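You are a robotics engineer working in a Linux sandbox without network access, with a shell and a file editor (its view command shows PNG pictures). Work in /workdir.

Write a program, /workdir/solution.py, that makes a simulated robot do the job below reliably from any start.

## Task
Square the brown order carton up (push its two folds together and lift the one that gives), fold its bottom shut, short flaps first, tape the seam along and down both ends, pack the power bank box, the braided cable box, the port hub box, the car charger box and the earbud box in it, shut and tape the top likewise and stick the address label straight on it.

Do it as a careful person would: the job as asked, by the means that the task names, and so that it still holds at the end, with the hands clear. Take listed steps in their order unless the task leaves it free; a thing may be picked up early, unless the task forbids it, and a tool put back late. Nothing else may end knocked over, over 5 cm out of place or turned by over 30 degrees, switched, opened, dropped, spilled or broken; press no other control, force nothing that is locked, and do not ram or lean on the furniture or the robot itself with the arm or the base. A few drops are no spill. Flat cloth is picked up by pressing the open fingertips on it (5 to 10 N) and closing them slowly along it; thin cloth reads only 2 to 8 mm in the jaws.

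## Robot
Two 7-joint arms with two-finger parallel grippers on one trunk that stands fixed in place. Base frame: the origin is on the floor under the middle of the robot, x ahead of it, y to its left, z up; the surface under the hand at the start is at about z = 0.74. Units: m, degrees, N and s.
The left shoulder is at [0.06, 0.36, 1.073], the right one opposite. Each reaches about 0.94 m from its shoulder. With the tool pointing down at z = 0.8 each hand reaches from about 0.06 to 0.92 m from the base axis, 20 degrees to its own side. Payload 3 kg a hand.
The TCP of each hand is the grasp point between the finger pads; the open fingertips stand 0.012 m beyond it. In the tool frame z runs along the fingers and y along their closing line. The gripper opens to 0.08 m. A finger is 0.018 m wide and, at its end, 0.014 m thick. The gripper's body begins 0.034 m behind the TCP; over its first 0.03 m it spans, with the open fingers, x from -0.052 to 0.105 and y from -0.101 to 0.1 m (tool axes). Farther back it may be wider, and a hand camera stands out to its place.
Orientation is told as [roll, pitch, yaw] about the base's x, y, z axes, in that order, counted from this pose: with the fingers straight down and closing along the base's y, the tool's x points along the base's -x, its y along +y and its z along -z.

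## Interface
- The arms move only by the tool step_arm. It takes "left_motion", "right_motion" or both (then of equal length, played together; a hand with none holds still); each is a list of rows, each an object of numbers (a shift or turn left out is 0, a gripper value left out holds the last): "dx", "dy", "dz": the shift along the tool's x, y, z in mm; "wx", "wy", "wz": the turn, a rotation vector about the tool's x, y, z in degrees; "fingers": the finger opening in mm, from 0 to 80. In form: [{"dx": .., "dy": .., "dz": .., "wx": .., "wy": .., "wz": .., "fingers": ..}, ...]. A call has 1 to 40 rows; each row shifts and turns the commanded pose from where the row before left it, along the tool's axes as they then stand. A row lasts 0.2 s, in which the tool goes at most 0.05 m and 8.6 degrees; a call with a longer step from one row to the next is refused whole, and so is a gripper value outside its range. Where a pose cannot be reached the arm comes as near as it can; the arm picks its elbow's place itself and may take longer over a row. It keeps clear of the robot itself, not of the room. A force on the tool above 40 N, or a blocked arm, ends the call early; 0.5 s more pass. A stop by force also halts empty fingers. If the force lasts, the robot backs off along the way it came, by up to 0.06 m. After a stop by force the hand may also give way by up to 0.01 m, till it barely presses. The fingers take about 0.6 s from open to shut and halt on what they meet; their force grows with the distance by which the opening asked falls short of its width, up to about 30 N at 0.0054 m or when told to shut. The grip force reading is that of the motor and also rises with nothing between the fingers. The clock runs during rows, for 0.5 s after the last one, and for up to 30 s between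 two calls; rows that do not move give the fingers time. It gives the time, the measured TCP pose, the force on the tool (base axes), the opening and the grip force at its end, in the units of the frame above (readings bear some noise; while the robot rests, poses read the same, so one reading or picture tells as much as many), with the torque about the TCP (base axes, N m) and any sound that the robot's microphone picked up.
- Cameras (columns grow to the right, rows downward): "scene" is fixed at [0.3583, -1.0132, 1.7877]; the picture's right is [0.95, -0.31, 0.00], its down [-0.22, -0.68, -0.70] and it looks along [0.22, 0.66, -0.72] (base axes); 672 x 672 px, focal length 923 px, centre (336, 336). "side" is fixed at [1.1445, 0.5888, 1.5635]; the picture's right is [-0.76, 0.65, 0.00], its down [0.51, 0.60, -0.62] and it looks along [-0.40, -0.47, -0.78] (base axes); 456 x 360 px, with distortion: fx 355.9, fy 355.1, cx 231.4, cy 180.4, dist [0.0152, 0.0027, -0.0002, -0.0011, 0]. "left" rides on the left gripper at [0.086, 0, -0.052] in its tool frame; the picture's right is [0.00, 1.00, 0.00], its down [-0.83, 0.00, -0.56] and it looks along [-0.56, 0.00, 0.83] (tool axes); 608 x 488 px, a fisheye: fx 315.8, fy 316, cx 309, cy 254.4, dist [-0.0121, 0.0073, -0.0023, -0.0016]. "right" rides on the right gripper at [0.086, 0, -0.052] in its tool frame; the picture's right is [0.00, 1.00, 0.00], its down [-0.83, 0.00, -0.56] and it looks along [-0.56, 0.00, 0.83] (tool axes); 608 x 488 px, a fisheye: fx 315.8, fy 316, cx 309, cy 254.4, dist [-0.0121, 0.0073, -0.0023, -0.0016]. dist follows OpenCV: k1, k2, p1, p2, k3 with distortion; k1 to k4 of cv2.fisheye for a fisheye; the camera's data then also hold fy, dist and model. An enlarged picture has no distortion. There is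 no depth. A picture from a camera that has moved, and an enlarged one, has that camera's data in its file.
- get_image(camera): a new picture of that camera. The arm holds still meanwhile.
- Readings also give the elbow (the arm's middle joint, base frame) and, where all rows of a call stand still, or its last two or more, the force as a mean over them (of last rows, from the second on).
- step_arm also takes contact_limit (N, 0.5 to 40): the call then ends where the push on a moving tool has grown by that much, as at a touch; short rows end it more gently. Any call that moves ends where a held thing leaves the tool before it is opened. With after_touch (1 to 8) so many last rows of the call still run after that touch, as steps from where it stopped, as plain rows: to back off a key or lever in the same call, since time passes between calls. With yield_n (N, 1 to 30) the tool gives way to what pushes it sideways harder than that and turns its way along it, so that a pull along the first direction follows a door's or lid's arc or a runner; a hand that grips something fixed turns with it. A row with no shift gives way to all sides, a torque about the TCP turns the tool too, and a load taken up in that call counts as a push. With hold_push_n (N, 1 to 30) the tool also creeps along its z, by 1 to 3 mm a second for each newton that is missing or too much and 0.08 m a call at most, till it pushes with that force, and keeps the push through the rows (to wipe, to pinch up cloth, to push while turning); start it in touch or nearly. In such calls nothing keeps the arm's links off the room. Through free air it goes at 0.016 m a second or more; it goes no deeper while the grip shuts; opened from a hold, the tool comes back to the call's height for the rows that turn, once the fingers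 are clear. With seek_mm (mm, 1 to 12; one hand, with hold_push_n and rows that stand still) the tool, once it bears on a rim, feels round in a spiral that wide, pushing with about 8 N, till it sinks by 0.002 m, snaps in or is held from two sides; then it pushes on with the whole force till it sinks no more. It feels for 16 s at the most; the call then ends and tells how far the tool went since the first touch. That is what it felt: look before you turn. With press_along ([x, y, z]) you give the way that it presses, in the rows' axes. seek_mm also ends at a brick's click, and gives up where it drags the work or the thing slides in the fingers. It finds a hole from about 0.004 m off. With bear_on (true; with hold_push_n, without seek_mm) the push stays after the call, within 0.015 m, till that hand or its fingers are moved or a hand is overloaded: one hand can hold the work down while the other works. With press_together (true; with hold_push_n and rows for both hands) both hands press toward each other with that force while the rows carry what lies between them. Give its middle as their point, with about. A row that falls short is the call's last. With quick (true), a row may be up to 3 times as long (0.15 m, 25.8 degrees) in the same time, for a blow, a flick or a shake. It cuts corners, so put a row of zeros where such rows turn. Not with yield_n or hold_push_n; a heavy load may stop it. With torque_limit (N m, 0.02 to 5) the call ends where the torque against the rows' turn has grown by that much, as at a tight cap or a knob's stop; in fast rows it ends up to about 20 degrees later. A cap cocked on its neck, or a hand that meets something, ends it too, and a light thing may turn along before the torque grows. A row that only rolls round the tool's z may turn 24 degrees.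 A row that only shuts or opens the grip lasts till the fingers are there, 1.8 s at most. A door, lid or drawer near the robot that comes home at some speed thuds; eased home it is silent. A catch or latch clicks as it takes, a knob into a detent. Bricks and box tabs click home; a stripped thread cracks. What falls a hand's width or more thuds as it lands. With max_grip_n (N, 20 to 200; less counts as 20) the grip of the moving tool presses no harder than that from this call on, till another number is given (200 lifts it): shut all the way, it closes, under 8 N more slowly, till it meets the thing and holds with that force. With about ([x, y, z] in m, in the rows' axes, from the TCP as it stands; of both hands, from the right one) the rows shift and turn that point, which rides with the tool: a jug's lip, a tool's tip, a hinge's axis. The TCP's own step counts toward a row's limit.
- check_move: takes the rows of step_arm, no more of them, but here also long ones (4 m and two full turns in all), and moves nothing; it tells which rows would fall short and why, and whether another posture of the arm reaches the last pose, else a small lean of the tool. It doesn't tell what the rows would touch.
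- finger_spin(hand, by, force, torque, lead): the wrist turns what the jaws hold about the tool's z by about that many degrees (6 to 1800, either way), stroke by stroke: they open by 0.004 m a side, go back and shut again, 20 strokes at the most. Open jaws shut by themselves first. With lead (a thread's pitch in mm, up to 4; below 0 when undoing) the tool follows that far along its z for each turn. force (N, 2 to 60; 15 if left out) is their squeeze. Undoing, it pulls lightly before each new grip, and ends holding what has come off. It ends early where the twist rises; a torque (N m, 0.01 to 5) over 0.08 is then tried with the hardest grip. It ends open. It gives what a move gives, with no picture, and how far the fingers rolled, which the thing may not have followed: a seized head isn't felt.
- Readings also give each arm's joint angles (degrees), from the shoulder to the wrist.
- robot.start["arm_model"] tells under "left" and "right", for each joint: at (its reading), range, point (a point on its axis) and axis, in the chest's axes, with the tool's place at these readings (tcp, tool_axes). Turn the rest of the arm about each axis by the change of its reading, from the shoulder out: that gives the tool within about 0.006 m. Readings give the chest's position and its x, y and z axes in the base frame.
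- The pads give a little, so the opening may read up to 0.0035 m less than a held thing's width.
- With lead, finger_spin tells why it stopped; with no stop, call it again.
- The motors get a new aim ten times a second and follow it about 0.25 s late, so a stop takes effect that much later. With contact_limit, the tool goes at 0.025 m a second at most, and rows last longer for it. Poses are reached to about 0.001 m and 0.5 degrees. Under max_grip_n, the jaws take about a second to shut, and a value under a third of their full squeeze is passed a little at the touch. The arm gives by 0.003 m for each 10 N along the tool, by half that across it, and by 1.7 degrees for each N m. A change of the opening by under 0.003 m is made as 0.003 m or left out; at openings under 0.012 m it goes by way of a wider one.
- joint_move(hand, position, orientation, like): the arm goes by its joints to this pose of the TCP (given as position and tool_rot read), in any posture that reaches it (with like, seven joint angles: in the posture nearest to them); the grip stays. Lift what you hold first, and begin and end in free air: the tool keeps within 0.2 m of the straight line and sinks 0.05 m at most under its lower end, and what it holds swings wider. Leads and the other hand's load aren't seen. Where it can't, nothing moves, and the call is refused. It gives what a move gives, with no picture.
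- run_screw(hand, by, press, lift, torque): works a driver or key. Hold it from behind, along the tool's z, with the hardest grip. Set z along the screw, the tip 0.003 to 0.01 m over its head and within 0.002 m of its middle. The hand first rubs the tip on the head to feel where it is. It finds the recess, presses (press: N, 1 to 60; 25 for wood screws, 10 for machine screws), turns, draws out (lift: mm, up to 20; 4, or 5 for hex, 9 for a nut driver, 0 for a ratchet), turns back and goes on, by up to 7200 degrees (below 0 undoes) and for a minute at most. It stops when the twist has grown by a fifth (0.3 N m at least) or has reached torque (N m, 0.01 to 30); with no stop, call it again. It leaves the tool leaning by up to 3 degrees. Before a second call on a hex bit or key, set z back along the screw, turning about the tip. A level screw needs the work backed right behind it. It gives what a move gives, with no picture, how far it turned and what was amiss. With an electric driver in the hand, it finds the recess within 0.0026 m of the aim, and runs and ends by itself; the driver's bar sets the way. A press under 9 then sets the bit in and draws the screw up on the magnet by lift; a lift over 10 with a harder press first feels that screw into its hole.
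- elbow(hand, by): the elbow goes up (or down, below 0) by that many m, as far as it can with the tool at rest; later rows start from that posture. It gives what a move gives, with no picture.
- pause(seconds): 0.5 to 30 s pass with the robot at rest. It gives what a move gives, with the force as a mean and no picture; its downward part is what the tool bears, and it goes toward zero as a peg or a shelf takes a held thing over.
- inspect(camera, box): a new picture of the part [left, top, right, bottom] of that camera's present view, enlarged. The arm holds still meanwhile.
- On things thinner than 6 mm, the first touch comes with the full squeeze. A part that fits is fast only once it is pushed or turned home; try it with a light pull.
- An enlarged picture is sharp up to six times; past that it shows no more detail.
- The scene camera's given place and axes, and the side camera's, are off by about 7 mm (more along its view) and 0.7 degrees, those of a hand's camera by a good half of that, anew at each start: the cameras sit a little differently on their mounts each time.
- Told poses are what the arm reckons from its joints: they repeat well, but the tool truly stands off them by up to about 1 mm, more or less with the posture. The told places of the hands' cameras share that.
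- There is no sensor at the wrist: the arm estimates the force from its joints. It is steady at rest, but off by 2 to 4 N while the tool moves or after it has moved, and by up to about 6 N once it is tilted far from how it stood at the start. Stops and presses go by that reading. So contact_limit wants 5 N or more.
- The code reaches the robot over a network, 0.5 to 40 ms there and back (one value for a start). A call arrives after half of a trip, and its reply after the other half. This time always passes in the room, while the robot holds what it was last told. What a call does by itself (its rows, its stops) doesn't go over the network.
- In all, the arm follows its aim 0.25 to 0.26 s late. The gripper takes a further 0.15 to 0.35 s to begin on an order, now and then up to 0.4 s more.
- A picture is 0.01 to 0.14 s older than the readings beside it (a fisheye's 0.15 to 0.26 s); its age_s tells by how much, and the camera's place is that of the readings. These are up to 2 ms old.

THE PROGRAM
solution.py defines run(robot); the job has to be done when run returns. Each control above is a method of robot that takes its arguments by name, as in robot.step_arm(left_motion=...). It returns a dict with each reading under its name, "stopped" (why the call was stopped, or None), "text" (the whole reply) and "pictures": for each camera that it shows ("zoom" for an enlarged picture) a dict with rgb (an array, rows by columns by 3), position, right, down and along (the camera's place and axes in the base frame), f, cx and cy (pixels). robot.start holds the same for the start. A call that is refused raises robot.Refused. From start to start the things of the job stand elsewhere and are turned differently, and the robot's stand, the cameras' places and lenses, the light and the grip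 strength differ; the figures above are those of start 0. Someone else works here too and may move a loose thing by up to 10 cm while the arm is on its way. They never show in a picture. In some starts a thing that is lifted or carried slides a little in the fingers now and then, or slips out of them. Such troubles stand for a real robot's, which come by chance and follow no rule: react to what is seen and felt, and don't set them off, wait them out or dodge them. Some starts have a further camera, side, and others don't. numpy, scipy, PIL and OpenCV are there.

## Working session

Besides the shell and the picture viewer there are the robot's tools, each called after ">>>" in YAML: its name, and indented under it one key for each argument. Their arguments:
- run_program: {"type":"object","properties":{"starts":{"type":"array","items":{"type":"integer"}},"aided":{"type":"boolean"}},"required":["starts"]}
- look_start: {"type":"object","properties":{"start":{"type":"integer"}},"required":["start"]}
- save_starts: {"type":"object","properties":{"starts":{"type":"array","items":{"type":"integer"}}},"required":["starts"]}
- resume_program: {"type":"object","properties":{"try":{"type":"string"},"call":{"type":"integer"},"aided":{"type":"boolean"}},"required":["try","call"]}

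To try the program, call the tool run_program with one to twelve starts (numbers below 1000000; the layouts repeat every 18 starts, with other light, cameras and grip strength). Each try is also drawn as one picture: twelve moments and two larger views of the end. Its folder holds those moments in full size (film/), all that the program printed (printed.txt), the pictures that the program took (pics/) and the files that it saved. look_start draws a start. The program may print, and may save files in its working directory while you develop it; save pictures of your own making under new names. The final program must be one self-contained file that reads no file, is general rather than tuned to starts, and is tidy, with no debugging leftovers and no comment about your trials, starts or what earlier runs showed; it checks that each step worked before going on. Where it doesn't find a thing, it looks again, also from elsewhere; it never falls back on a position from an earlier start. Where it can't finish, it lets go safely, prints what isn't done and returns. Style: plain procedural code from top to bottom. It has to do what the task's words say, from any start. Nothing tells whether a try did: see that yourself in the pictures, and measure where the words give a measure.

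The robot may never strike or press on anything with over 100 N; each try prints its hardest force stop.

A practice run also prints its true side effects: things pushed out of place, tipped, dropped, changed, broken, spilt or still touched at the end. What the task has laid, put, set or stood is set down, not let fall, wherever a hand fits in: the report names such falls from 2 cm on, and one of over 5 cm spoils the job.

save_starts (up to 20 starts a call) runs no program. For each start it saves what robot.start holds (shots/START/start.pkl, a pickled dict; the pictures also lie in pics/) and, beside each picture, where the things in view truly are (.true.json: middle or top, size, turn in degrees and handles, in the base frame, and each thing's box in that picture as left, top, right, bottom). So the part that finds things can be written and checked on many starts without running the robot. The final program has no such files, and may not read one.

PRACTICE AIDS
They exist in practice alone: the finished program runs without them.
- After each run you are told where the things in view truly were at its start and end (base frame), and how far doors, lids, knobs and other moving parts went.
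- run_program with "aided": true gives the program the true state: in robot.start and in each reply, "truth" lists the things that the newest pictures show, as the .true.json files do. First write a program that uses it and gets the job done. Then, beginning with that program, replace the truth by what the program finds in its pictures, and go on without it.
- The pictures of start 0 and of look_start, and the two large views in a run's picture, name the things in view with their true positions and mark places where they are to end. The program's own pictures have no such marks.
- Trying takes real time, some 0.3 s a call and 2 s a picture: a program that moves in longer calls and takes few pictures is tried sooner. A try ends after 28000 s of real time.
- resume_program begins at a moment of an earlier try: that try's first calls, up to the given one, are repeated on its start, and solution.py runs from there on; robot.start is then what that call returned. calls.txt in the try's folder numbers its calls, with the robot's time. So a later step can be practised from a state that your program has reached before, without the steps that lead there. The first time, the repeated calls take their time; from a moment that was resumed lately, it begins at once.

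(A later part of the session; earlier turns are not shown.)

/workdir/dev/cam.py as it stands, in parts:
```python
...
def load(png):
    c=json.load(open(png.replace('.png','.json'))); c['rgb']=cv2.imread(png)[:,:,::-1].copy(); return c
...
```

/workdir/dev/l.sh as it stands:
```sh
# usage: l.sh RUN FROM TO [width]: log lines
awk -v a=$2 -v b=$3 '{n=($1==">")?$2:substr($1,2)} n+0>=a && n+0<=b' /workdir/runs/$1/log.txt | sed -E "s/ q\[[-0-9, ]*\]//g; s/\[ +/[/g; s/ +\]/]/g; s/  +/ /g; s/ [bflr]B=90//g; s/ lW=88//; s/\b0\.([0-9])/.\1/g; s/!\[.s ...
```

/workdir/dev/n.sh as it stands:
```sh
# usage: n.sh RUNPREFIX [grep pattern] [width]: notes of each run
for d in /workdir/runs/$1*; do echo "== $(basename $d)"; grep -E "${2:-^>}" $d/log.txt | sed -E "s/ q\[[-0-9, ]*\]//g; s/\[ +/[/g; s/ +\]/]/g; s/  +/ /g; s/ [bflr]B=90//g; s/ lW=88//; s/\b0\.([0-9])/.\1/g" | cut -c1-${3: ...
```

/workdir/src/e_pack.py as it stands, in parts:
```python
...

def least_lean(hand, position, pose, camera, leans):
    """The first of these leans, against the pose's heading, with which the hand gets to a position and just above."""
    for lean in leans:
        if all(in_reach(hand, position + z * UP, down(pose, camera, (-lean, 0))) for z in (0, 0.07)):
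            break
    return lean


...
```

>>> run_program:
  starts: [18,19,20,26,27,28,29,30]

```text
start 18: the program ran to its end; ended at 1156 s after 630 calls; force stops 0; side effects: none; picture: runs/098_start18/film.png
truly, at the start (base frame, m): brown order carton middle [0.676, 0.099, 0.742], turned -82.0 degrees; power bank box middle [0.847, 0.296, 0.758], turned -2.0 degrees; brown order carton inside top [0.632, 0.093, 0.833], turned -82.0 degrees; braided cable box middle [0.845, 0.41, 0.753], turned -23.0 degrees; port hub box middle [0.827, -0.249, 0.754], turned -11.0 degrees; car charger box middle [0.639, 0.381, 0.758], turned -18.0 degrees; earbud box middle [0.653, 0.289, 0.759], turned 13.0 degrees; address label middle [0.817, -0.425, 0.815], turned -60.0 degrees; brown order carton left bottom flap middle [0.579, 0.126, 0.749], turned to 0.0 degrees (shut 90.0, open 0.0); brown order carton left wall middle [0.671, 0.138, 0.749], turned to 2.0 degrees (shut 90.0, open 0.0); brown order carton front bottom flap middle [0.581, 0.086, 0.742], turned to 0.0 degrees (shut 90.0, open 0.0); brown order carton back bottom flap middle [0.605, -0.092, 0.752], turned to 0.0 degrees (shut 90.0, open 0.0); red tape gun middle [0.619, -0.4, 0.769], turned 93.0 degrees; brown order carton back wall middle [0.7, -0.08, 0.752], turned to 178.0 degrees (shut 90.0, open 0.0); brown order carton left top flap middle [0.763, 0.151, 0.749], turned to 0.0 degrees (shut 90.0, open 0.0); brown order carton back top flap middle [0.796, -0.067, 0.752], turned to 0.0 degrees (shut 90.0, open 0.0)
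truly, at the end (base frame, m): brown order carton middle [0.633, -0.124, 0.792], turned 151.0 degrees; power bank box middle [0.584, -0.002, 0.765], turned 61.0 degrees; brown order carton inside top [0.678, -0.044, 0.748], turned 151.0 degrees; braided cable box middle [0.759, -0.108, 0.76], turned 62.0 degrees; port hub box middle [0.728, -0.057, 0.761], turned -118.0 degrees; car charger box middle [0.657, -0.04, 0.761], turned 62.0 degrees; address label middle [0.695, -0.003, 0.845], turned -120.0 degrees; brown order carton front top flap middle [0.655, -0.084, 0.843], turned to 90.0 degrees (shut 90.0, open 0.0); brown order carton left top flap middle [0.75, -0.086, 0.839], turned to 89.7 degrees (shut 90.0, open 0.0); red tape gun middle [0.62, -0.395, 0.769], turned 94.0 degrees; brown order carton right top flap middle [0.601, 0.001, 0.839], turned to 89.7 degrees (shut 90.0, open 0.0); brown order carton back top flap middle [0.695, -0.001, 0.843], turned to 90.0 degrees (shut 90.0, open 0.0); brown order carton left wall middle [0.79, -0.107, 0.792], turned to 88.2 degrees (shut 90.0, open 0.0)
truly, parts that move: brown order carton left bottom flap turns from 90 (shut) to 0 (open) degrees: 0 at the start, 0 to 104.7 on the way, 89.7 at the end; brown order carton left wall turns from 90 (shut) to 0 (open) degrees: 2 at the start, 2 to 133 on the way, 88.2 at the end; brown order carton front bottom flap turns from 90 (shut) to 0 (open) degrees: 0 at the start, -71.8 to 90.3 on the way, 90 at the end; brown order carton back bottom flap turns from 90 (shut) to 0 (open) degrees: 0 at the start, -72.5 to 90.3 on the way, 90 at the end; brown order carton back wall turns from 90 (shut) to 0 (open) degrees: 178 at the start, 47 to 178 on the way, 91.8 at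 the end; brown order carton left top flap turns from 90 (shut) to 0 (open) degrees: 0 at the start, -29.7 to 98.6 on the way, 89.7 at the end; brown order carton back top flap turns from 90 (shut) to 0 (open) degrees: 0 at the start, -70.9 to 90.3 on the way, 90 at the end; brown order carton right bottom flap turns from 90 (shut) to 0 (open) degrees: -0 at the start, -0 to 101.4 on the way, 89.7 at the end
The carton is packed, taped and labelled.

start 19: the program ran to its end; ended at 1153 s after 636 calls; force stops 0; side effects: none; picture: runs/098_start19/film.png
truly, at the start (base frame, m): brown order carton middle [0.66, 0.108, 0.742], turned -89.0 degrees; power bank box middle [0.841, 0.275, 0.758], turned -4.0 degrees; brown order carton inside top [0.615, 0.108, 0.833], turned -89.0 degrees; braided cable box middle [0.861, 0.403, 0.753], turned 12.0 degrees; port hub box middle [0.882, -0.191, 0.754], turned 2.0 degrees; car charger box middle [0.604, 0.369, 0.758], turned -12.0 degrees; earbud box middle [0.694, 0.288, 0.759], turned -1.0 degrees; address label middle [0.868, -0.394, 0.815], turned -105.0 degrees; brown order carton back wall middle [0.661, -0.072, 0.752], turned to 178.0 degrees (shut 90.0, open 0.0); brown order carton back bottom flap middle [0.565, -0.073, 0.752], turned to 0.0 degrees (shut 90.0, open 0.0); brown order carton right wall middle [0.662, -0.112, 0.745], turned to 2.0 degrees (shut 90.0, open 0.0); brown order carton right bottom flap middle [0.569, -0.113, 0.745], turned to -0.0 degrees (shut 90.0, open 0.0); brown order carton back top flap middle [0.758, -0.071, 0.752], turned to 0.0 degrees (shut 90.0, open 0.0); brown order carton right top flap middle [0.754, -0.111, 0.745], turned to -0.0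 degrees (shut 90.0, open 0.0); brown order carton left bottom flap middle [0.567, 0.147, 0.749], turned to 0.0 degrees (shut 90.0, open 0.0); brown order carton front bottom flap middle [0.563, 0.107, 0.742], turned to 0.0 degrees (shut 90.0, open 0.0)
truly, at the end (base frame, m): brown order carton middle [0.63, -0.121, 0.792], turned 151.0 degrees; power bank box middle [0.58, -0.002, 0.765], turned 63.0 degrees; brown order carton inside top [0.675, -0.04, 0.748], turned 151.0 degrees; braided cable box middle [0.754, -0.104, 0.76], turned 62.0 degrees; port hub box middle [0.718, -0.065, 0.761], turned -118.0 degrees; car charger box middle [0.65, -0.043, 0.761], turned 62.0 degrees; earbud box middle [0.655, -0.045, 0.798], turned 61.0 degrees; address label middle [0.699, -0.001, 0.845], turned -120.0 degrees; brown order carton front top flap middle [0.652, -0.081, 0.843], turned to 90.0 degrees (shut 90.0, open 0.0); brown order carton left top flap middle [0.747, -0.082, 0.839], turned to 89.8 degrees (shut 90.0, open 0.0); red tape gun middle [0.621, -0.44, 0.769], turned 96.0 degrees; brown order carton right top flap middle [0.597, 0.004, 0.839], turned to 89.8 degrees (shut 90.0, open 0.0); brown order carton back top flap middle [0.692, 0.003, 0.843], turned to 90.0 degrees (shut 90.0, open 0.0); brown order carton left wall middle [0.787, -0.103, 0.792], turned to 88.0 degrees (shut 90.0, open 0.0); brown order carton back wall middle [0.714, 0.043, 0.792], turned to 92.0 degrees (shut 90.0, open 0.0)
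truly, parts that move: brown order carton back wall turns from 90 (shut) to 0 (open) degrees: 178 at the start, 49.9 to 178 on the way, 92 at the end; brown order carton back bottom flap turns from 90 (shut) to 0 (open) degrees: 0 at the start, -70.5 to 90.3 on the way, 90 at the end; brown order carton right wall turns from 90 (shut) to 0 (open) degrees: 2 at the start, 2 to 130.1 on the way, 88 at the end; brown order carton right bottom flap turns from 90 (shut) to 0 (open) degrees: -0 at the start, -0 to 98.8 on the way, 89.7 at the end; brown order carton back top flap turns from 90 (shut) to 0 (open) degrees: 0 at the start, -70.1 to 90.3 on the way, 90 at the end; brown order carton right top flap turns from 90 (shut) to 0 (open) degrees: -0 at the start, -72.5 to 99.5 on the way, 89.8 at the end; brown order carton left bottom flap turns from 90 (shut) to 0 (open) degrees: 0 at the start, 0 to 106.4 on the way, 89.7 at the end; brown order carton front bottom flap turns from 90 (shut) to 0 (open) degrees: 0 at the start, -70.2 to 90.3 on the way, 90 at the end
The carton is packed, taped and labelled.

start 20: the program ran to its end; ended at 1214 s after 682 calls; force stops 0; side effects: none; picture: runs/098_start20/film.png
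truly, at the start (base frame, m): brown order carton middle [0.707, 0.053, 0.742], turned -83.0 degrees; power bank box middle [0.861, 0.281, 0.758], turned 3.0 degrees; brown order carton inside top [0.663, 0.047, 0.833], turned -83.0 degrees; braided cable box middle [0.85, 0.413, 0.753], turned -32.0 degrees; port hub box middle [0.905, -0.258, 0.754], turned 9.0 degrees; car charger box middle [0.661, 0.368, 0.758], turned -11.0 degrees; earbud box middle [0.63, 0.263, 0.759], turned 26.0 degrees; address label middle [0.899, -0.394, 0.815], turned -120.0 degrees; brown order carton back bottom flap middle [0.634, -0.138, 0.752], turned to 0.0 degrees (shut 90.0, open 0.0); brown order carton right bottom flap middle [0.643, -0.177, 0.745], turned to -0.0 degrees (shut 90.0, open 0.0); red tape gun middle [0.627, -0.424, 0.769], turned 90.0 degrees; brown order carton back wall middle [0.73, -0.125, 0.752], turned to 178.0 degrees (shut 90.0, open 0.0); brown order carton right wall middle [0.735, -0.165, 0.745], turned to 2.0 degrees (shut 90.0, open 0.0); brown order carton front bottom flap middle [0.611, 0.041, 0.742], turned to 0.0 degrees (shut 90.0, open 0.0); brown order carton left bottom flap middle [0.61, 0.081, 0.749], turned to 0.0 degrees (shut 90.0, open 0.0)
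truly, at the end (base frame, m): brown order carton middle [0.627, -0.127, 0.792], turned 151.0 degrees; power bank box middle [0.58, -0.007, 0.765], turned 62.0 degrees; brown order carton inside top [0.672, -0.047, 0.748], turned 151.0 degrees; braided cable box middle [0.754, -0.111, 0.76], turned 62.0 degrees; port hub box middle [0.717, -0.073, 0.761], turned -118.0 degrees; car charger box middle [0.65, -0.046, 0.761], turned 61.0 degrees; earbud box middle [0.656, -0.047, 0.798], turned 62.0 degrees; address label middle [0.695, -0.005, 0.845], turned -119.0 degrees; brown order carton front top flap middle [0.65, -0.087, 0.843], turned to 90.0 degrees (shut 90.0, open 0.0); brown order carton left top flap middle [0.744, -0.089, 0.839], turned to 89.8 degrees (shut 90.0, open 0.0); red tape gun middle [0.622, -0.426, 0.769], turned 89.0 degrees; brown order carton right top flap middle [0.596, -0.002, 0.839], turned to 89.8 degrees (shut 90.0, open 0.0); brown order carton back top flap middle [0.69, -0.004, 0.843], turned to 90.0 degrees (shut 90.0, open 0.0); brown order carton left wall middle [0.785, -0.11, 0.792], turned to 88.1 degrees (shut 90.0, open 0.0)
truly, parts that move: brown order carton back bottom flap turns from 90 (shut) to 0 (open) degrees: 0 at the start, -70.8 to 90.3 on the way, 90 at the end; brown order carton right bottom flap turns from 90 (shut) to 0 (open) degrees: -0 at the start, -0 to 98.7 on the way, 89.7 at the end; brown order carton back wall turns from 90 (shut) to 0 (open) degrees: 178 at the start, 47.2 to 178 on the way, 91.9 at the end; brown order carton right wall turns from 90 (shut) to 0 (open) degrees: 2 at the start, 2 to 132.8 on the way, 88.1 at the end; brown order carton front bottom flap turns from 90 (shut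) to 0 (open) degrees: 0 at the start, -71.2 to 90.3 on the way, 90 at the end; brown order carton left bottom flap turns from 90 (shut) to 0 (open) degrees: 0 at the start, 0 to 102.9 on the way, 89.7 at the end; brown order carton left wall turns from 90 (shut) to 0 (open) degrees: 2 at the start, 2 to 132.8 on the way, 88.1 at the end; brown order carton left top flap turns from 90 (shut) to 0 (open) degrees: 0 at the start, -29.8 to 97 on the way, 89.8 at the end
The carton is packed, taped and labelled.

start 26: the program ran to its end; ended at 1158 s after 637 calls; force stops 0; side effects: none; picture: runs/098_start26/film.png
truly, at the start (base frame, m): brown order carton middle [0.679, 0.08, 0.742], turned -76.0 degrees; power bank box middle [0.834, 0.283, 0.758], turned 12.0 degrees; brown order carton inside top [0.636, 0.07, 0.833], turned -76.0 degrees; braided cable box middle [0.854, 0.412, 0.753], turned -3.0 degrees; port hub box middle [0.806, -0.29, 0.754], turned -18.0 degrees; car charger box middle [0.673, 0.396, 0.758], turned 6.0 degrees; earbud box middle [0.65, 0.287, 0.759], turned -28.0 degrees; address label middle [0.929, -0.37, 0.815], turned -106.0 degrees; brown order carton back bottom flap middle [0.628, -0.117, 0.752], turned to 0.0 degrees (shut 90.0, open 0.0); brown order carton right bottom flap middle [0.642, -0.155, 0.745], turned to -0.0 degrees (shut 90.0, open 0.0); brown order carton back wall middle [0.722, -0.094, 0.752], turned to 178.0 degrees (shut 90.0, open 0.0); red tape gun middle [0.652, -0.403, 0.769], turned 97.0 degrees; brown order carton back top flap middle [0.815, -0.072, 0.752], turned to 0.0 degrees (shut 90.0, open 0.0); brown order carton left bottom flap middle [0.58, 0.098, 0.749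], turned to 0.0 degrees (shut 90.0, open 0.0); brown order carton left wall middle [0.67, 0.119, 0.749], turned to 2.0 degrees (shut 90.0, open 0.0); brown order carton front bottom flap middle [0.586, 0.058, 0.742], turned to 0.0 degrees (shut 90.0, open 0.0)
truly, at the end (base frame, m): brown order carton middle [0.632, -0.116, 0.792], turned 149.0 degrees; power bank box middle [0.588, 0.005, 0.765], turned 59.0 degrees; brown order carton inside top [0.68, -0.038, 0.748], turned 149.0 degrees; port hub box middle [0.729, -0.047, 0.761], turned -116.0 degrees; car charger box middle [0.657, -0.038, 0.761], turned 60.0 degrees; earbud box middle [0.661, -0.04, 0.798], turned 60.0 degrees; address label middle [0.704, 0.001, 0.845], turned -121.0 degrees; brown order carton front top flap middle [0.656, -0.077, 0.843], turned to 90.0 degrees (shut 90.0, open 0.0); brown order carton left top flap middle [0.75, -0.082, 0.839], turned to 89.8 degrees (shut 90.0, open 0.0); red tape gun middle [0.652, -0.404, 0.769], turned 98.0 degrees; brown order carton right top flap middle [0.604, 0.01, 0.839], turned to 89.8 degrees (shut 90.0, open 0.0); brown order carton back top flap middle [0.698, 0.005, 0.843], turned to 90.0 degrees (shut 90.0, open 0.0); brown order carton left wall middle [0.79, -0.104, 0.792], turned to 87.9 degrees (shut 90.0, open 0.0); brown order carton right wall middle [0.564, 0.033, 0.792], turned to 87.9 degrees (shut 90.0, open 0.0); brown order carton back wall middle [0.722, 0.044, 0.792], turned to 92.1 degrees (shut 90.0, open 0.0)
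truly, parts that move: brown order carton back bottom flap turns from 90 (shut) to 0 (open) degrees: 0 at the start, -72.2 to 90.3 on the way, 90 at the end; brown order carton right bottom flap turns from 90 (shut) to 0 (open) degrees: -0 at the start, -1.7 to 100.3 on the way, 89.7 at the end; brown order carton back wall turns from 90 (shut) to 0 (open) degrees: 178 at the start, 48.3 to 178 on the way, 92.1 at the end; brown order carton back top flap turns from 90 (shut) to 0 (open) degrees: 0 at the start, -70.3 to 90.3 on the way, 90 at the end; brown order carton left bottom flap turns from 90 (shut) to 0 (open) degrees: 0 at the start, 0 to 104.1 on the way, 89.7 at the end; brown order carton left wall turns from 90 (shut) to 0 (open) degrees: 2 at the start, 2 to 131.7 on the way, 87.9 at the end; brown order carton front bottom flap turns from 90 (shut) to 0 (open) degrees: 0 at the start, -71.2 to 90.3 on the way, 90 at the end; brown order carton left top flap turns from 90 (shut) to 0 (open) degrees: 0 at the start, -31.2 to 98.8 on the way, 89.8 at the end
The carton is packed, taped and labelled.

start 27: the program ran to its end; ended at 1151 s after 635 calls; force stops 0; side effects: none; picture: runs/098_start27/film.png
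truly, at the start (base frame, m): brown order carton middle [0.66, 0.099, 0.742], turned -83.0 degrees; power bank box middle [0.847, 0.272, 0.758], turned -6.0 degrees; brown order carton inside top [0.616, 0.093, 0.833], turned -83.0 degrees; braided cable box middle [0.836, 0.417, 0.753], turned 19.0 degrees; port hub box middle [0.898, -0.252, 0.754], turned 18.0 degrees; car charger box middle [0.62, 0.392, 0.758], turned -16.0 degrees; earbud box middle [0.657, 0.294, 0.759], turned 16.0 degrees; address label middle [0.939, -0.392, 0.815], turned -76.0 degrees; brown order carton left bottom flap middle [0.564, 0.127, 0.749], turned to 0.0 degrees (shut 90.0, open 0.0); brown order carton left wall middle [0.655, 0.139, 0.749], turned to 2.0 degrees (shut 90.0, open 0.0); brown order carton front bottom flap middle [0.565, 0.087, 0.742], turned to 0.0 degrees (shut 90.0, open 0.0); brown order carton left top flap middle [0.747, 0.151, 0.749], turned to 0.0 degrees (shut 90.0, open 0.0); red tape gun middle [0.652, -0.457, 0.769], turned 88.0 degrees; brown order carton front top flap middle [0.756, 0.112, 0.742], turned to 0.0 degrees (shut 90.0, open 0.0)
truly, at the end (base frame, m): brown order carton middle [0.629, -0.12, 0.792], turned 149.0 degrees; power bank box middle [0.586, 0.001, 0.765], turned 59.0 degrees; brown order carton inside top [0.676, -0.042, 0.748], turned 149.0 degrees; braided cable box middle [0.757, -0.107, 0.76], turned 61.0 degrees; port hub box middle [0.719, -0.07, 0.761], turned -120.0 degrees; car charger box middle [0.655, -0.039, 0.761], turned 59.0 degrees; earbud box middle [0.656, -0.042, 0.798], turned 59.0 degrees; address label middle [0.701, -0.004, 0.845], turned -121.0 degrees; brown order carton front top flap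 middle [0.653, -0.081, 0.843], turned to 90.0 degrees (shut 90.0, open 0.0); brown order carton left top flap middle [0.748, -0.086, 0.839], turned to 89.8 degrees (shut 90.0, open 0.0); red tape gun middle [0.647, -0.454, 0.769], turned 88.0 degrees; brown order carton right top flap middle [0.601, 0.005, 0.839], turned to 89.8 degrees (shut 90.0, open 0.0); brown order carton back top flap middle [0.696, 0.0, 0.843], turned to 90.0 degrees (shut 90.0, open 0.0); brown order carton left wall middle [0.788, -0.108, 0.792], turned to 88.5 degrees (shut 90.0, open 0.0)
truly, parts that move: brown order carton left bottom flap turns from 90 (shut) to 0 (open) degrees: 0 at the start, 0 to 104.4 on the way, 89.7 at the end; brown order carton left wall turns from 90 (shut) to 0 (open) degrees: 2 at the start, 2 to 130.2 on the way, 88.5 at the end; brown order carton front bottom flap turns from 90 (shut) to 0 (open) degrees: 0 at the start, -72.2 to 90.3 on the way, 90 at the end; brown order carton left top flap turns from 90 (shut) to 0 (open) degrees: 0 at the start, -30.1 to 98.7 on the way, 89.8 at the end; brown order carton front top flap turns from 90 (shut) to 0 (open) degrees: 0 at the start, -70.9 to 90.3 on the way, 90 at the end; brown order carton right bottom flap turns from 90 (shut) to 0 (open) degrees: -0 at the start, -1.5 to 98.6 on the way, 89.7 at the end; brown order carton back wall turns from 90 (shut) to 0 (open) degrees: 178 at the start, 49.8 to 178 on the way, 91.5 at the end; brown order carton right wall turns from 90 (shut) to 0 (open) degrees: 2 at the start, 2 to 130.2 on the way, 88.5 at the end
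The carton is packed, taped and labelled.

start 28: the program ran to its end; ended at 1206 s after 675 calls; force stops 0; side effects: none; picture: runs/098_start28/film.png
truly, at the start (base frame, m): brown order carton middle [0.692, 0.07, 0.742], turned -98.0 degrees; power bank box middle [0.83, 0.278, 0.758], turned 3.0 degrees; brown order carton inside top [0.648, 0.075, 0.833], turned -98.0 degrees; braided cable box middle [0.865, 0.368, 0.753], turned 5.0 degrees; port hub box middle [0.883, -0.16, 0.754], turned -7.0 degrees; car charger box middle [0.693, 0.39, 0.758], turned 9.0 degrees; earbud box middle [0.686, 0.273, 0.759], turned -19.0 degrees; address label middle [0.797, -0.447, 0.815], turned -111.0 degrees; brown order carton right bottom flap middle [0.571, -0.136, 0.745], turned to -0.0 degrees (shut 90.0, open 0.0); brown order carton back bottom flap middle [0.573, -0.096, 0.752], turned to 0.0 degrees (shut 90.0, open 0.0); brown order carton right wall middle [0.663, -0.149, 0.745], turned to 2.0 degrees (shut 90.0, open 0.0); brown order carton back wall middle [0.668, -0.109, 0.752], turned to 178.0 degrees (shut 90.0, open 0.0); brown order carton right top flap middle [0.755, -0.161, 0.745], turned to -0.0 degrees (shut 90.0, open 0.0); brown order carton back top flap middle [0.764, -0.122, 0.752], turned to 0.0 degrees (shut 90.0, open 0.0); red tape gun middle [0.665, -0.444, 0.769], turned 89.0 degrees; brown order carton left bottom flap middle [0.606, 0.122, 0.749], turned to 0.0 degrees (shut 90.0, open 0.0)
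truly, at the end (base frame, m): brown order carton middle [0.63, -0.126, 0.792], turned 151.0 degrees; power bank box middle [0.58, -0.01, 0.765], turned 62.0 degrees; brown order carton inside top [0.674, -0.045, 0.748], turned 151.0 degrees; braided cable box middle [0.759, -0.105, 0.76], turned 62.0 degrees; port hub box middle [0.723, -0.065, 0.761], turned -118.0 degrees; car charger box middle [0.654, -0.045, 0.761], turned 62.0 degrees; earbud box middle [0.656, -0.051, 0.798], turned 62.0 degrees; address label middle [0.698, -0.006, 0.845], turned -118.0 degrees; brown order carton front top flap middle [0.652, -0.086, 0.843], turned to 90.0 degrees (shut 90.0, open 0.0); brown order carton left top flap middle [0.748, -0.086, 0.839], turned to 89.8 degrees (shut 90.0, open 0.0); red tape gun middle [0.665, -0.443, 0.769], turned 91.0 degrees; brown order carton right top flap middle [0.597, -0.002, 0.839], turned to 89.8 degrees (shut 90.0, open 0.0); brown order carton back top flap middle [0.693, -0.003, 0.843], turned to 90.0 degrees (shut 90.0, open 0.0); brown order carton left wall middle [0.788, -0.108, 0.792], turned to 88.9 degrees (shut 90.0, open 0.0)
truly, parts that move: brown order carton right bottom flap turns from 90 (shut) to 0 (open) degrees: -0 at the start, -0 to 99.3 on the way, 89.7 at the end; brown order carton back bottom flap turns from 90 (shut) to 0 (open) degrees: 0 at the start, -71.5 to 90.3 on the way, 90 at the end; brown order carton right wall turns from 90 (shut) to 0 (open) degrees: 2 at the start, 2 to 132.6 on the way, 88.9 at the end; brown order carton back wall turns from 90 (shut) to 0 (open) degrees: 178 at the start, 47.4 to 178 on the way, 91.1 at the end; brown order carton right top flap turns from 90 (shut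) to 0 (open) degrees: -0 at the start, -72.6 to 100.4 on the way, 89.8 at the end; brown order carton back top flap turns from 90 (shut) to 0 (open) degrees: 0 at the start, -71.2 to 90.3 on the way, 90 at the end; brown order carton left bottom flap turns from 90 (shut) to 0 (open) degrees: 0 at the start, 0 to 105.5 on the way, 89.7 at the end; brown order carton left wall turns from 90 (shut) to 0 (open) degrees: 2 at the start, 2 to 132.6 on the way, 88.9 at the end
The carton is packed, taped and labelled.

start 29: the program ran to its end; ended at 1244 s after 690 calls; force stops 0; side effects: none; picture: runs/098_start29/film.png
truly, at the start (base frame, m): brown order carton middle [0.73, 0.09, 0.742], turned -90.0 degrees; power bank box middle [0.825, 0.285, 0.758], turned 1.0 degrees; brown order carton inside top [0.685, 0.09, 0.833], turned -90.0 degrees; braided cable box middle [0.83, 0.372, 0.753], turned -1.0 degrees; port hub box middle [0.81, -0.28, 0.754], turned 1.0 degrees; car charger box middle [0.68, 0.372, 0.758], turned -2.0 degrees; earbud box middle [0.685, 0.285, 0.759], turned 2.0 degrees; address label middle [0.815, -0.405, 0.815], turned -90.0 degrees; brown order carton back bottom flap middle [0.634, -0.09, 0.752], turned to 0.0 degrees (shut 90.0, open 0.0); brown order carton right bottom flap middle [0.638, -0.13, 0.745], turned to -0.0 degrees (shut 90.0, open 0.0); brown order carton back wall middle [0.73, -0.09, 0.752], turned to 178.0 degrees (shut 90.0, open 0.0); red tape gun middle [0.646, -0.417, 0.769], turned 92.0 degrees; brown order carton left bottom flap middle [0.638, 0.13, 0.749], turned to 0.0 degrees (shut 90.0, open 0.0); brown order carton back top flap middle [0.826, -0.09, 0.752], turned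 to 0.0 degrees (shut 90.0, open 0.0); brown order carton front bottom flap middle [0.634, 0.09, 0.742], turned to 0.0 degrees (shut 90.0, open 0.0); brown order carton left wall middle [0.73, 0.13, 0.749], turned to 2.0 degrees (shut 90.0, open 0.0)
truly, at the end (base frame, m): brown order carton middle [0.63, -0.124, 0.792], turned 149.0 degrees; power bank box middle [0.584, -0.005, 0.765], turned 61.0 degrees; brown order carton inside top [0.677, -0.046, 0.748], turned 149.0 degrees; braided cable box middle [0.758, -0.11, 0.76], turned 61.0 degrees; port hub box middle [0.727, -0.06, 0.761], turned -119.0 degrees; car charger box middle [0.655, -0.043, 0.761], turned 59.0 degrees; earbud box middle [0.658, -0.047, 0.798], turned 60.0 degrees; address label middle [0.696, -0.004, 0.845], turned -121.0 degrees; brown order carton front top flap middle [0.653, -0.085, 0.843], turned to 90.0 degrees (shut 90.0, open 0.0); brown order carton left top flap middle [0.747, -0.09, 0.839], turned to 89.7 degrees (shut 90.0, open 0.0); red tape gun middle [0.645, -0.417, 0.769], turned 93.0 degrees; brown order carton right top flap middle [0.602, 0.002, 0.839], turned to 89.7 degrees (shut 90.0, open 0.0); brown order carton back top flap middle [0.696, -0.003, 0.843], turned to 90.0 degrees (shut 90.0, open 0.0); brown order carton left wall middle [0.787, -0.112, 0.792], turned to 87.9 degrees (shut 90.0, open 0.0)
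truly, parts that move: brown order carton back bottom flap turns from 90 (shut) to 0 (open) degrees: 0 at the start, -71.7 to 90.3 on the way, 90 at the end; brown order carton right bottom flap turns from 90 (shut) to 0 (open) degrees: -0 at the start, -0.5 to 100.5 on the way, 89.7 at the end; brown order carton back wall turns from 90 (shut) to 0 (open) degrees: 178 at the start, 48.2 to 178 on the way, 92.1 at the end; brown order carton left bottom flap turns from 90 (shut) to 0 (open) degrees: 0 at the start, 0 to 103.1 on the way, 89.7 at the end; brown order carton back top flap turns from 90 (shut) to 0 (open) degrees: 0 at the start, -69.4 to 90.2 on the way, 90 at the end; brown order carton front bottom flap turns from 90 (shut) to 0 (open) degrees: 0 at the start, -72.4 to 90.3 on the way, 90 at the end; brown order carton left wall turns from 90 (shut) to 0 (open) degrees: 2 at the start, 2 to 131.8 on the way, 87.9 at the end; brown order carton right wall turns from 90 (shut) to 0 (open) degrees: 2 at the start, 2 to 131.8 on the way, 87.9 at the end
The carton is packed, taped and labelled.

start 30: the program ran to its end; ended at 1229 s after 681 calls; force stops 0; side effects: none; picture: runs/098_start30/film.png
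truly, at the start (base frame, m): brown order carton middle [0.73, 0.09, 0.742], turned -90.0 degrees; power bank box middle [0.825, 0.285, 0.758], turned 1.0 degrees; brown order carton inside top [0.685, 0.09, 0.833], turned -90.0 degrees; braided cable box middle [0.83, 0.372, 0.753], turned -1.0 degrees; port hub box middle [0.81, -0.28, 0.754], turned 1.0 degrees; car charger box middle [0.68, 0.372, 0.758], turned -2.0 degrees; earbud box middle [0.685, 0.285, 0.759], turned 2.0 degrees; address label middle [0.815, -0.405, 0.815], turned -90.0 degrees; brown order carton left bottom flap middle [0.638, 0.13, 0.749], turned to 0.0 degrees (shut 90.0, open 0.0); brown order carton front bottom flap middle [0.634, 0.09, 0.742], turned to 0.0 degrees (shut 90.0, open 0.0); brown order carton left wall middle [0.73, 0.13, 0.749], turned to 2.0 degrees (shut 90.0, open 0.0); red tape gun middle [0.646, -0.417, 0.769], turned 92.0 degrees; brown order carton left top flap middle [0.822, 0.13, 0.749], turned to 0.0 degrees (shut 90.0, open 0.0)
truly, at the end (base frame, m): brown order carton middle [0.633, -0.122, 0.792], turned 150.0 degrees; power bank box middle [0.587, -0.001, 0.765], turned 62.0 degrees; brown order carton inside top [0.679, -0.043, 0.748], turned 150.0 degrees; braided cable box middle [0.763, -0.103, 0.76], turned 62.0 degrees; port hub box middle [0.726, -0.064, 0.761], turned -118.0 degrees; car charger box middle [0.659, -0.039, 0.761], turned 61.0 degrees; earbud box middle [0.662, -0.041, 0.798], turned 61.0 degrees; address label middle [0.701, -0.003, 0.845], turned -120.0 degrees; brown order carton front top flap middle [0.656, -0.083, 0.843], turned to 90.0 degrees (shut 90.0, open 0.0); brown order carton left top flap middle [0.751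, -0.085, 0.839], turned to 89.7 degrees (shut 90.0, open 0.0); red tape gun middle [0.646, -0.416, 0.769], turned 93.0 degrees; brown order carton right top flap middle [0.602, 0.002, 0.839], turned to 89.7 degrees (shut 90.0, open 0.0); brown order carton back top flap middle [0.698, 0.0, 0.843], turned to 90.0 degrees (shut 90.0, open 0.0); brown order carton left wall middle [0.791, -0.107, 0.792], turned to 88.5 degrees (shut 90.0, open 0.0)
truly, parts that move: brown order carton left bottom flap turns from 90 (shut) to 0 (open) degrees: 0 at the start, 0 to 104.7 on the way, 89.7 at the end; brown order carton front bottom flap turns from 90 (shut) to 0 (open) degrees: 0 at the start, -70.3 to 90.3 on the way, 90 at the end; brown order carton left wall turns from 90 (shut) to 0 (open) degrees: 2 at the start, 2 to 132.2 on the way, 88.5 at the end; brown order carton left top flap turns from 90 (shut) to 0 (open) degrees: 0 at the start, -31.7 to 98.2 on the way, 89.7 at the end; brown order carton right bottom flap turns from 90 (shut) to 0 (open) degrees: -0 at the start, -0 to 95.2 on the way, 89.7 at the end; brown order carton back bottom flap turns from 90 (shut) to 0 (open) degrees: 0 at the start, -72.4 to 90.3 on the way, 90 at the end; brown order carton back wall turns from 90 (shut) to 0 (open) degrees: 178 at the start, 47.8 to 178 on the way, 91.5 at the end; brown order carton right wall turns from 90 (shut) to 0 (open) degrees: 2 at the start, 2 to 132.2 on the way, 88.5 at the end
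The carton is packed, taped and labelled.
```

```bash
cd /workdir; sh dev/n.sh 098 'FAILED|taped|thud|leant|Trace|Error' 150
```

```text
== 098_start18
#215 is_taped:1122 t405 L(-0,1,-1)w79.8 [.523 .099 1.053] R(1,1,-0)w80.1 [.806 -.153 1.033] 
> 220 taped 1.0 1.0 1.0
#579 is_taped:1122 t1065 L(-1,1,-1)w80.1 [.522 .094 .967] R(0,0,-1)w79.8 [.802 -.161 .948] 
> 583 taped 1.0 1.0 1.0
== 098_start19
> 44 FAILED there is no room beside the folds
#219 is_taped:1122 t413 L(1,-1,-1)w79.8 [.522 .094 1.054] R(2,-2,-2)w79.8 [.796 -.167 1.031] 
> 223 taped 1.0 1.0 1.0
#345 drag:597 t635 R(1,-1,3)w0.0 [.889 -.196 .797] !['the right forearm leant on something, up to 5 N']
#346 press:189 t636 R(0,0,2)w0.0 [.889 -.196 .794] !['the right forearm leant on something, up to 5 N']
#347 press:189 t637 R(1,-1,1)w0.0 [.889 -.196 .791] !['the right forearm leant on something, up to 6 N']
#348 press:189 t637 R(-1,1,-0)w0.0 [.889 -.195 .788] !['the right forearm leant on something, up to 5 N']
#349 press:189 t638 R(-2,1,2)w0.0 [.889 -.196 .786] !['the right forearm leant on something, up to 5 N']
#350 press:189 t639 R(-2,1,4)w0.0 [.89 -.196 .786] !['the right forearm leant on something, up to 6 N']
#351 press:189 t640 R(-3,0,7)w0.0 [.89 -.196 .786] !['the right forearm leant on something, up to 5 N']
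#352 press:189 t640 R(-4,0,9)w0.0 [.89 -.196 .786] !['the right forearm leant on something, up to 6 N']
#353 drag:602 t642 R(-1,2,8)w0.0 [.89 -.219 .785] !['the right forearm leant on something, up to 6 N']
#354 drag:603 t643 R(-1,-2,0)w0.0 [.889 -.221 .849] !['the right forearm leant on something, up to 6 N']
#583 is_taped:1122 t1062 L(1,-1,2)w80.0 [.519 .094 .968] R(1,-1,1)w79.8 [.799 -.161 .945] 
> 588 taped 1.0 1.0 1.0
== 098_start20
#213 is_taped:1122 t401 L(-1,0,-2)w79.6 [.516 .093 1.055] R(-0,1,-1)w79.9 [.796 -.159 1.03] 
> 218 taped 1.0 1.0 1.0
> 374 FAILED a move fell short (stopped in row 4 (right hand): the held thing left the tool; the commanded pose is now the measured one)
#630 is_taped:1122 t1122 L(-0,1,0)w79.9 [.515 .086 .968] R(-2,-1,-0)w79.9 [.799 -.162 .942] 
> 635 taped 1.0 1.0 1.0
== 098_start26
#213 is_taped:1122 t400 L(0,2,2)w79.7 [.52 .09 1.056] R(0,-1,1)w79.8 [.802 -.162 1.031] 
> 218 taped 1.0 1.0 1.0
#586 is_taped:1122 t1068 L(-1,-1,4)w79.8 [.528 .1 .968] R(-1,-0,0)w79.8 [.803 -.161 .943] 
> 591 taped 1.0 1.0 1.0
== 098_start27
#201 is_taped:1122 t388 L(-0,1,-0)w79.9 [.521 .098 1.054] R(-1,2,2)w79.9 [.792 -.166 1.035] 
> 205 taped 1.0 1.0 1.0
#585 is_taped:1122 t1064 L(-1,2,2)w79.9 [.524 .094 .969] R(-2,1,0)w79.9 [.798 -.166 .947] 
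> 589 taped 1.0 1.0 1.0
== 098_start28
#216 is_taped:1122 t413 L(-2,-0,2)w79.9 [.525 .094 1.055] R(0,-0,1)w79.7 [.806 -.155 1.036] 
> 220 taped 1.0 1.0 1.0
#339 drag:597 t634 R(0,1,3)w0.0 [.89 -.166 .8] !['the right forearm leant on something, up to 7 N']
#340 press:189 t635 R(1,1,2)w0.0 [.889 -.164 .796] !['the right forearm leant on something, up to 7 N']
#341 press:189 t636 R(1,0,2)w0.0 [.889 -.164 .793] !['the right forearm leant on something, up to 6 N']
#342 press:189 t636 R(1,1,2)w0.0 [.889 -.164 .79] !['the right forearm leant on something, up to 6 N']
#343 press:189 t637 R(0,-0,2)w0.0 [.889 -.165 .788] !['the right forearm leant on something, up to 6 N']
#344 press:189 t638 R(-0,1,5)w0.0 [.889 -.165 .787] !['the right forearm leant on something, up to 6 N']
#345 press:189 t638 R(1,1,7)w0.0 [.889 -.165 .787] !['the right forearm leant on something, up to 6 N']
#346 press:189 t639 R(-0,0,8)w0.0 [.889 -.165 .787] !['the right forearm leant on something, up to 6 N']
#347 press:189 t640 R(-2,-0,10)w0.0 [.889 -.165 .787] !['the right forearm leant on something, up to 6 N']
#348 drag:602 t642 R(-1,1,10)w0.0 [.889 -.215 .785] !['the right forearm leant on something, up to 6 N']
#624 is_taped:1122 t1115 L(-1,0,2)w79.9 [.518 .086 .967] R(0,0,-0)w79.7 [.805 -.162 .948] 
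> 629 taped 1.0 1.0 1.0
== 098_start29
#215 is_taped:1122 t411 L(1,2,0)w79.6 [.52 .093 1.055] R(1,-1,0)w79.9 [.801 -.161 1.032] 
> 220 taped 1.0 1.0 1.0
> 363 FAILED a move fell short (stopped in row 6 (right hand): the held thing left the tool; the commanded pose is now the measured one)
#638 is_taped:1122 t1150 L(1,2,-1)w79.9 [.522 .092 .968] R(0,0,-0)w79.9 [.8 -.168 .948] 
> 643 taped 1.0 1.0 1.0
== 098_start30
#215 is_taped:1122 t413 L(2,-0,-0)w79.5 [.526 .096 1.054] R(0,-0,-0)w79.8 [.802 -.164 1.036] 
> 220 taped 1.0 1.0 1.0
> 353 FAILED the right hand met nothing where it should press
#629 is_taped:1122 t1136 L(1,1,1)w80.0 [.526 .096 .968] R(0,-1,-0)w79.8 [.803 -.16 .947] 
> 634 taped 1.0 1.0 1.0
```

```bash
cd /workdir; cat > dev/proof.py <<'EOF'
# usage: proof.py out run...: per run, both taped ends of the bottom and of the top, and the label
import sys,glob,json,cv2,numpy as np
rows=[]
for run in sys.argv[2:]:
    P=[]
    for f in sorted(glob.glob(f'/workdir/runs/{run}/pics/*.png'),key=lambda f:int(f.split('/')[-1].split('_')[0])):
        h=f[:-4].split('_')[-1]
        if h in('left','right'): P.append((h,f,json.load(open(f[:-4]+'.json'))))
    ends=[i for i,(h,f,c) in enumerate(P) if h=='left' and c['position'][0]<.5 and abs(c['position'][1]-.13)<.06 and i+1<len(P) and P[i+1][2]['position'][0]>.8]
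    bot=[i for i in ends if P[i][2]['position'][2]>1.06][-1:]; top=[i for i in ends if P[i][2]['position'][2]<=1.06][-1:]
    ims=[]
    for grp in(bot,top):
        for k in(0,1):
            ims.append(cv2.imread(P[grp[0]+k][1])[110:380,140:480] if grp else np.zeros((270,340,3),np.uint8))
    ims.append(cv2.imread([p for p in P if p[0]=='right'][-1][1])[50:380,100:515])
    ims=[cv2.resize(np.uint8(255*(im/255.)**.7),(220,175),interpolation=cv2.INTER_AREA) for im in ims]
    row=np.hstack(ims); cv2.putText(row,run.split('_')[1],(2,12),0,.45,(0,255,255),1); rows.append(row)
cv2.imwrite(sys.argv[1],np.vstack(rows))
EOF
python3 dev/proof.py v/a.png $(cd runs; ls -d 098_start{18,19,20,26,28}); sh dev/l.sh 098_start19 36 46 150; sh dev/l.sh 098_start20 371 374 130; sh dev/l.sh 098_start29 361 363 130
```

```text
> 37 lying [.659 .107 -89.865] 2.5 err None [.95, .46, .95, .2] 
#38 open_tube:637 t38 L(0,0,0)w60.1 [.658 .207 .892] R(1,-2,2)w60.1 [.66 -.172 .892] 
#39 look:256 t39 
> 41 hover .8323 [-0. .001 .031]
#42 open_tube:643 t40 L(1,-1,0)w60.1 [.658 .226 .802] R(0,-2,3)w60.1 [.66 -.19 .803] 
#43 open_tube:645 t42 L(1,-1,0)w60.1 [.658 .255 .772] R(2,-0,1)w60.1 [.659 -.22 .772] 
#44 open_tube:646 t43 L(1,-2,1)w60.1 [.659 .254 .77] R(2,-0,-1)w60.1 [.659 -.218 .765] !['row 3 (left hand): changed by as much as was asked']
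> 44 FAILED there is no room beside the folds
#45 back_off:236 t44 L(3,-2,0)w73.9 [.658 .254 .771] R(3,-0,0)w73.9 [.659 -.218 .766] 
#46 back_off:242 t45 R(1,-2,-1)w73.9 [.659 -.218 .805] 
#371 take_box:1320 t666 R(-1,0,0)w69.7 [.895 -.22 .808] 
#372 take_box:1322 t668 R(-0,0,0)w69.7 [.895 -.22 .759] 
#373 grip:664 t670 R(0,0,-0)w50.6 [.895 -.22 .758] 
#374 take_box:1326 t671 R(1,0,-1)w0.0 [.882 -.227 .83] !['row 4 (right hand): the held thing left the tool']
> 374 FAILED a move fell short (stopped in row 4 (right hand): the held thing left the tool; the commanded pose is now the measure
#361 take_box:1322 t670 R(1,-0,1)w69.7 [.859 -.243 .758] 
#362 grip:664 t671 R(2,0,1)w50.7 [.859 -.243 .758] 
#363 take_box:1326 t673 R(0,0,0)w0.0 [.822 -.266 .867] !['row 6 (right hand): the held thing left the tool']
> 363 FAILED a move fell short (stopped in row 6 (right hand): the held thing left the tool; the commanded pose is now the measure
```

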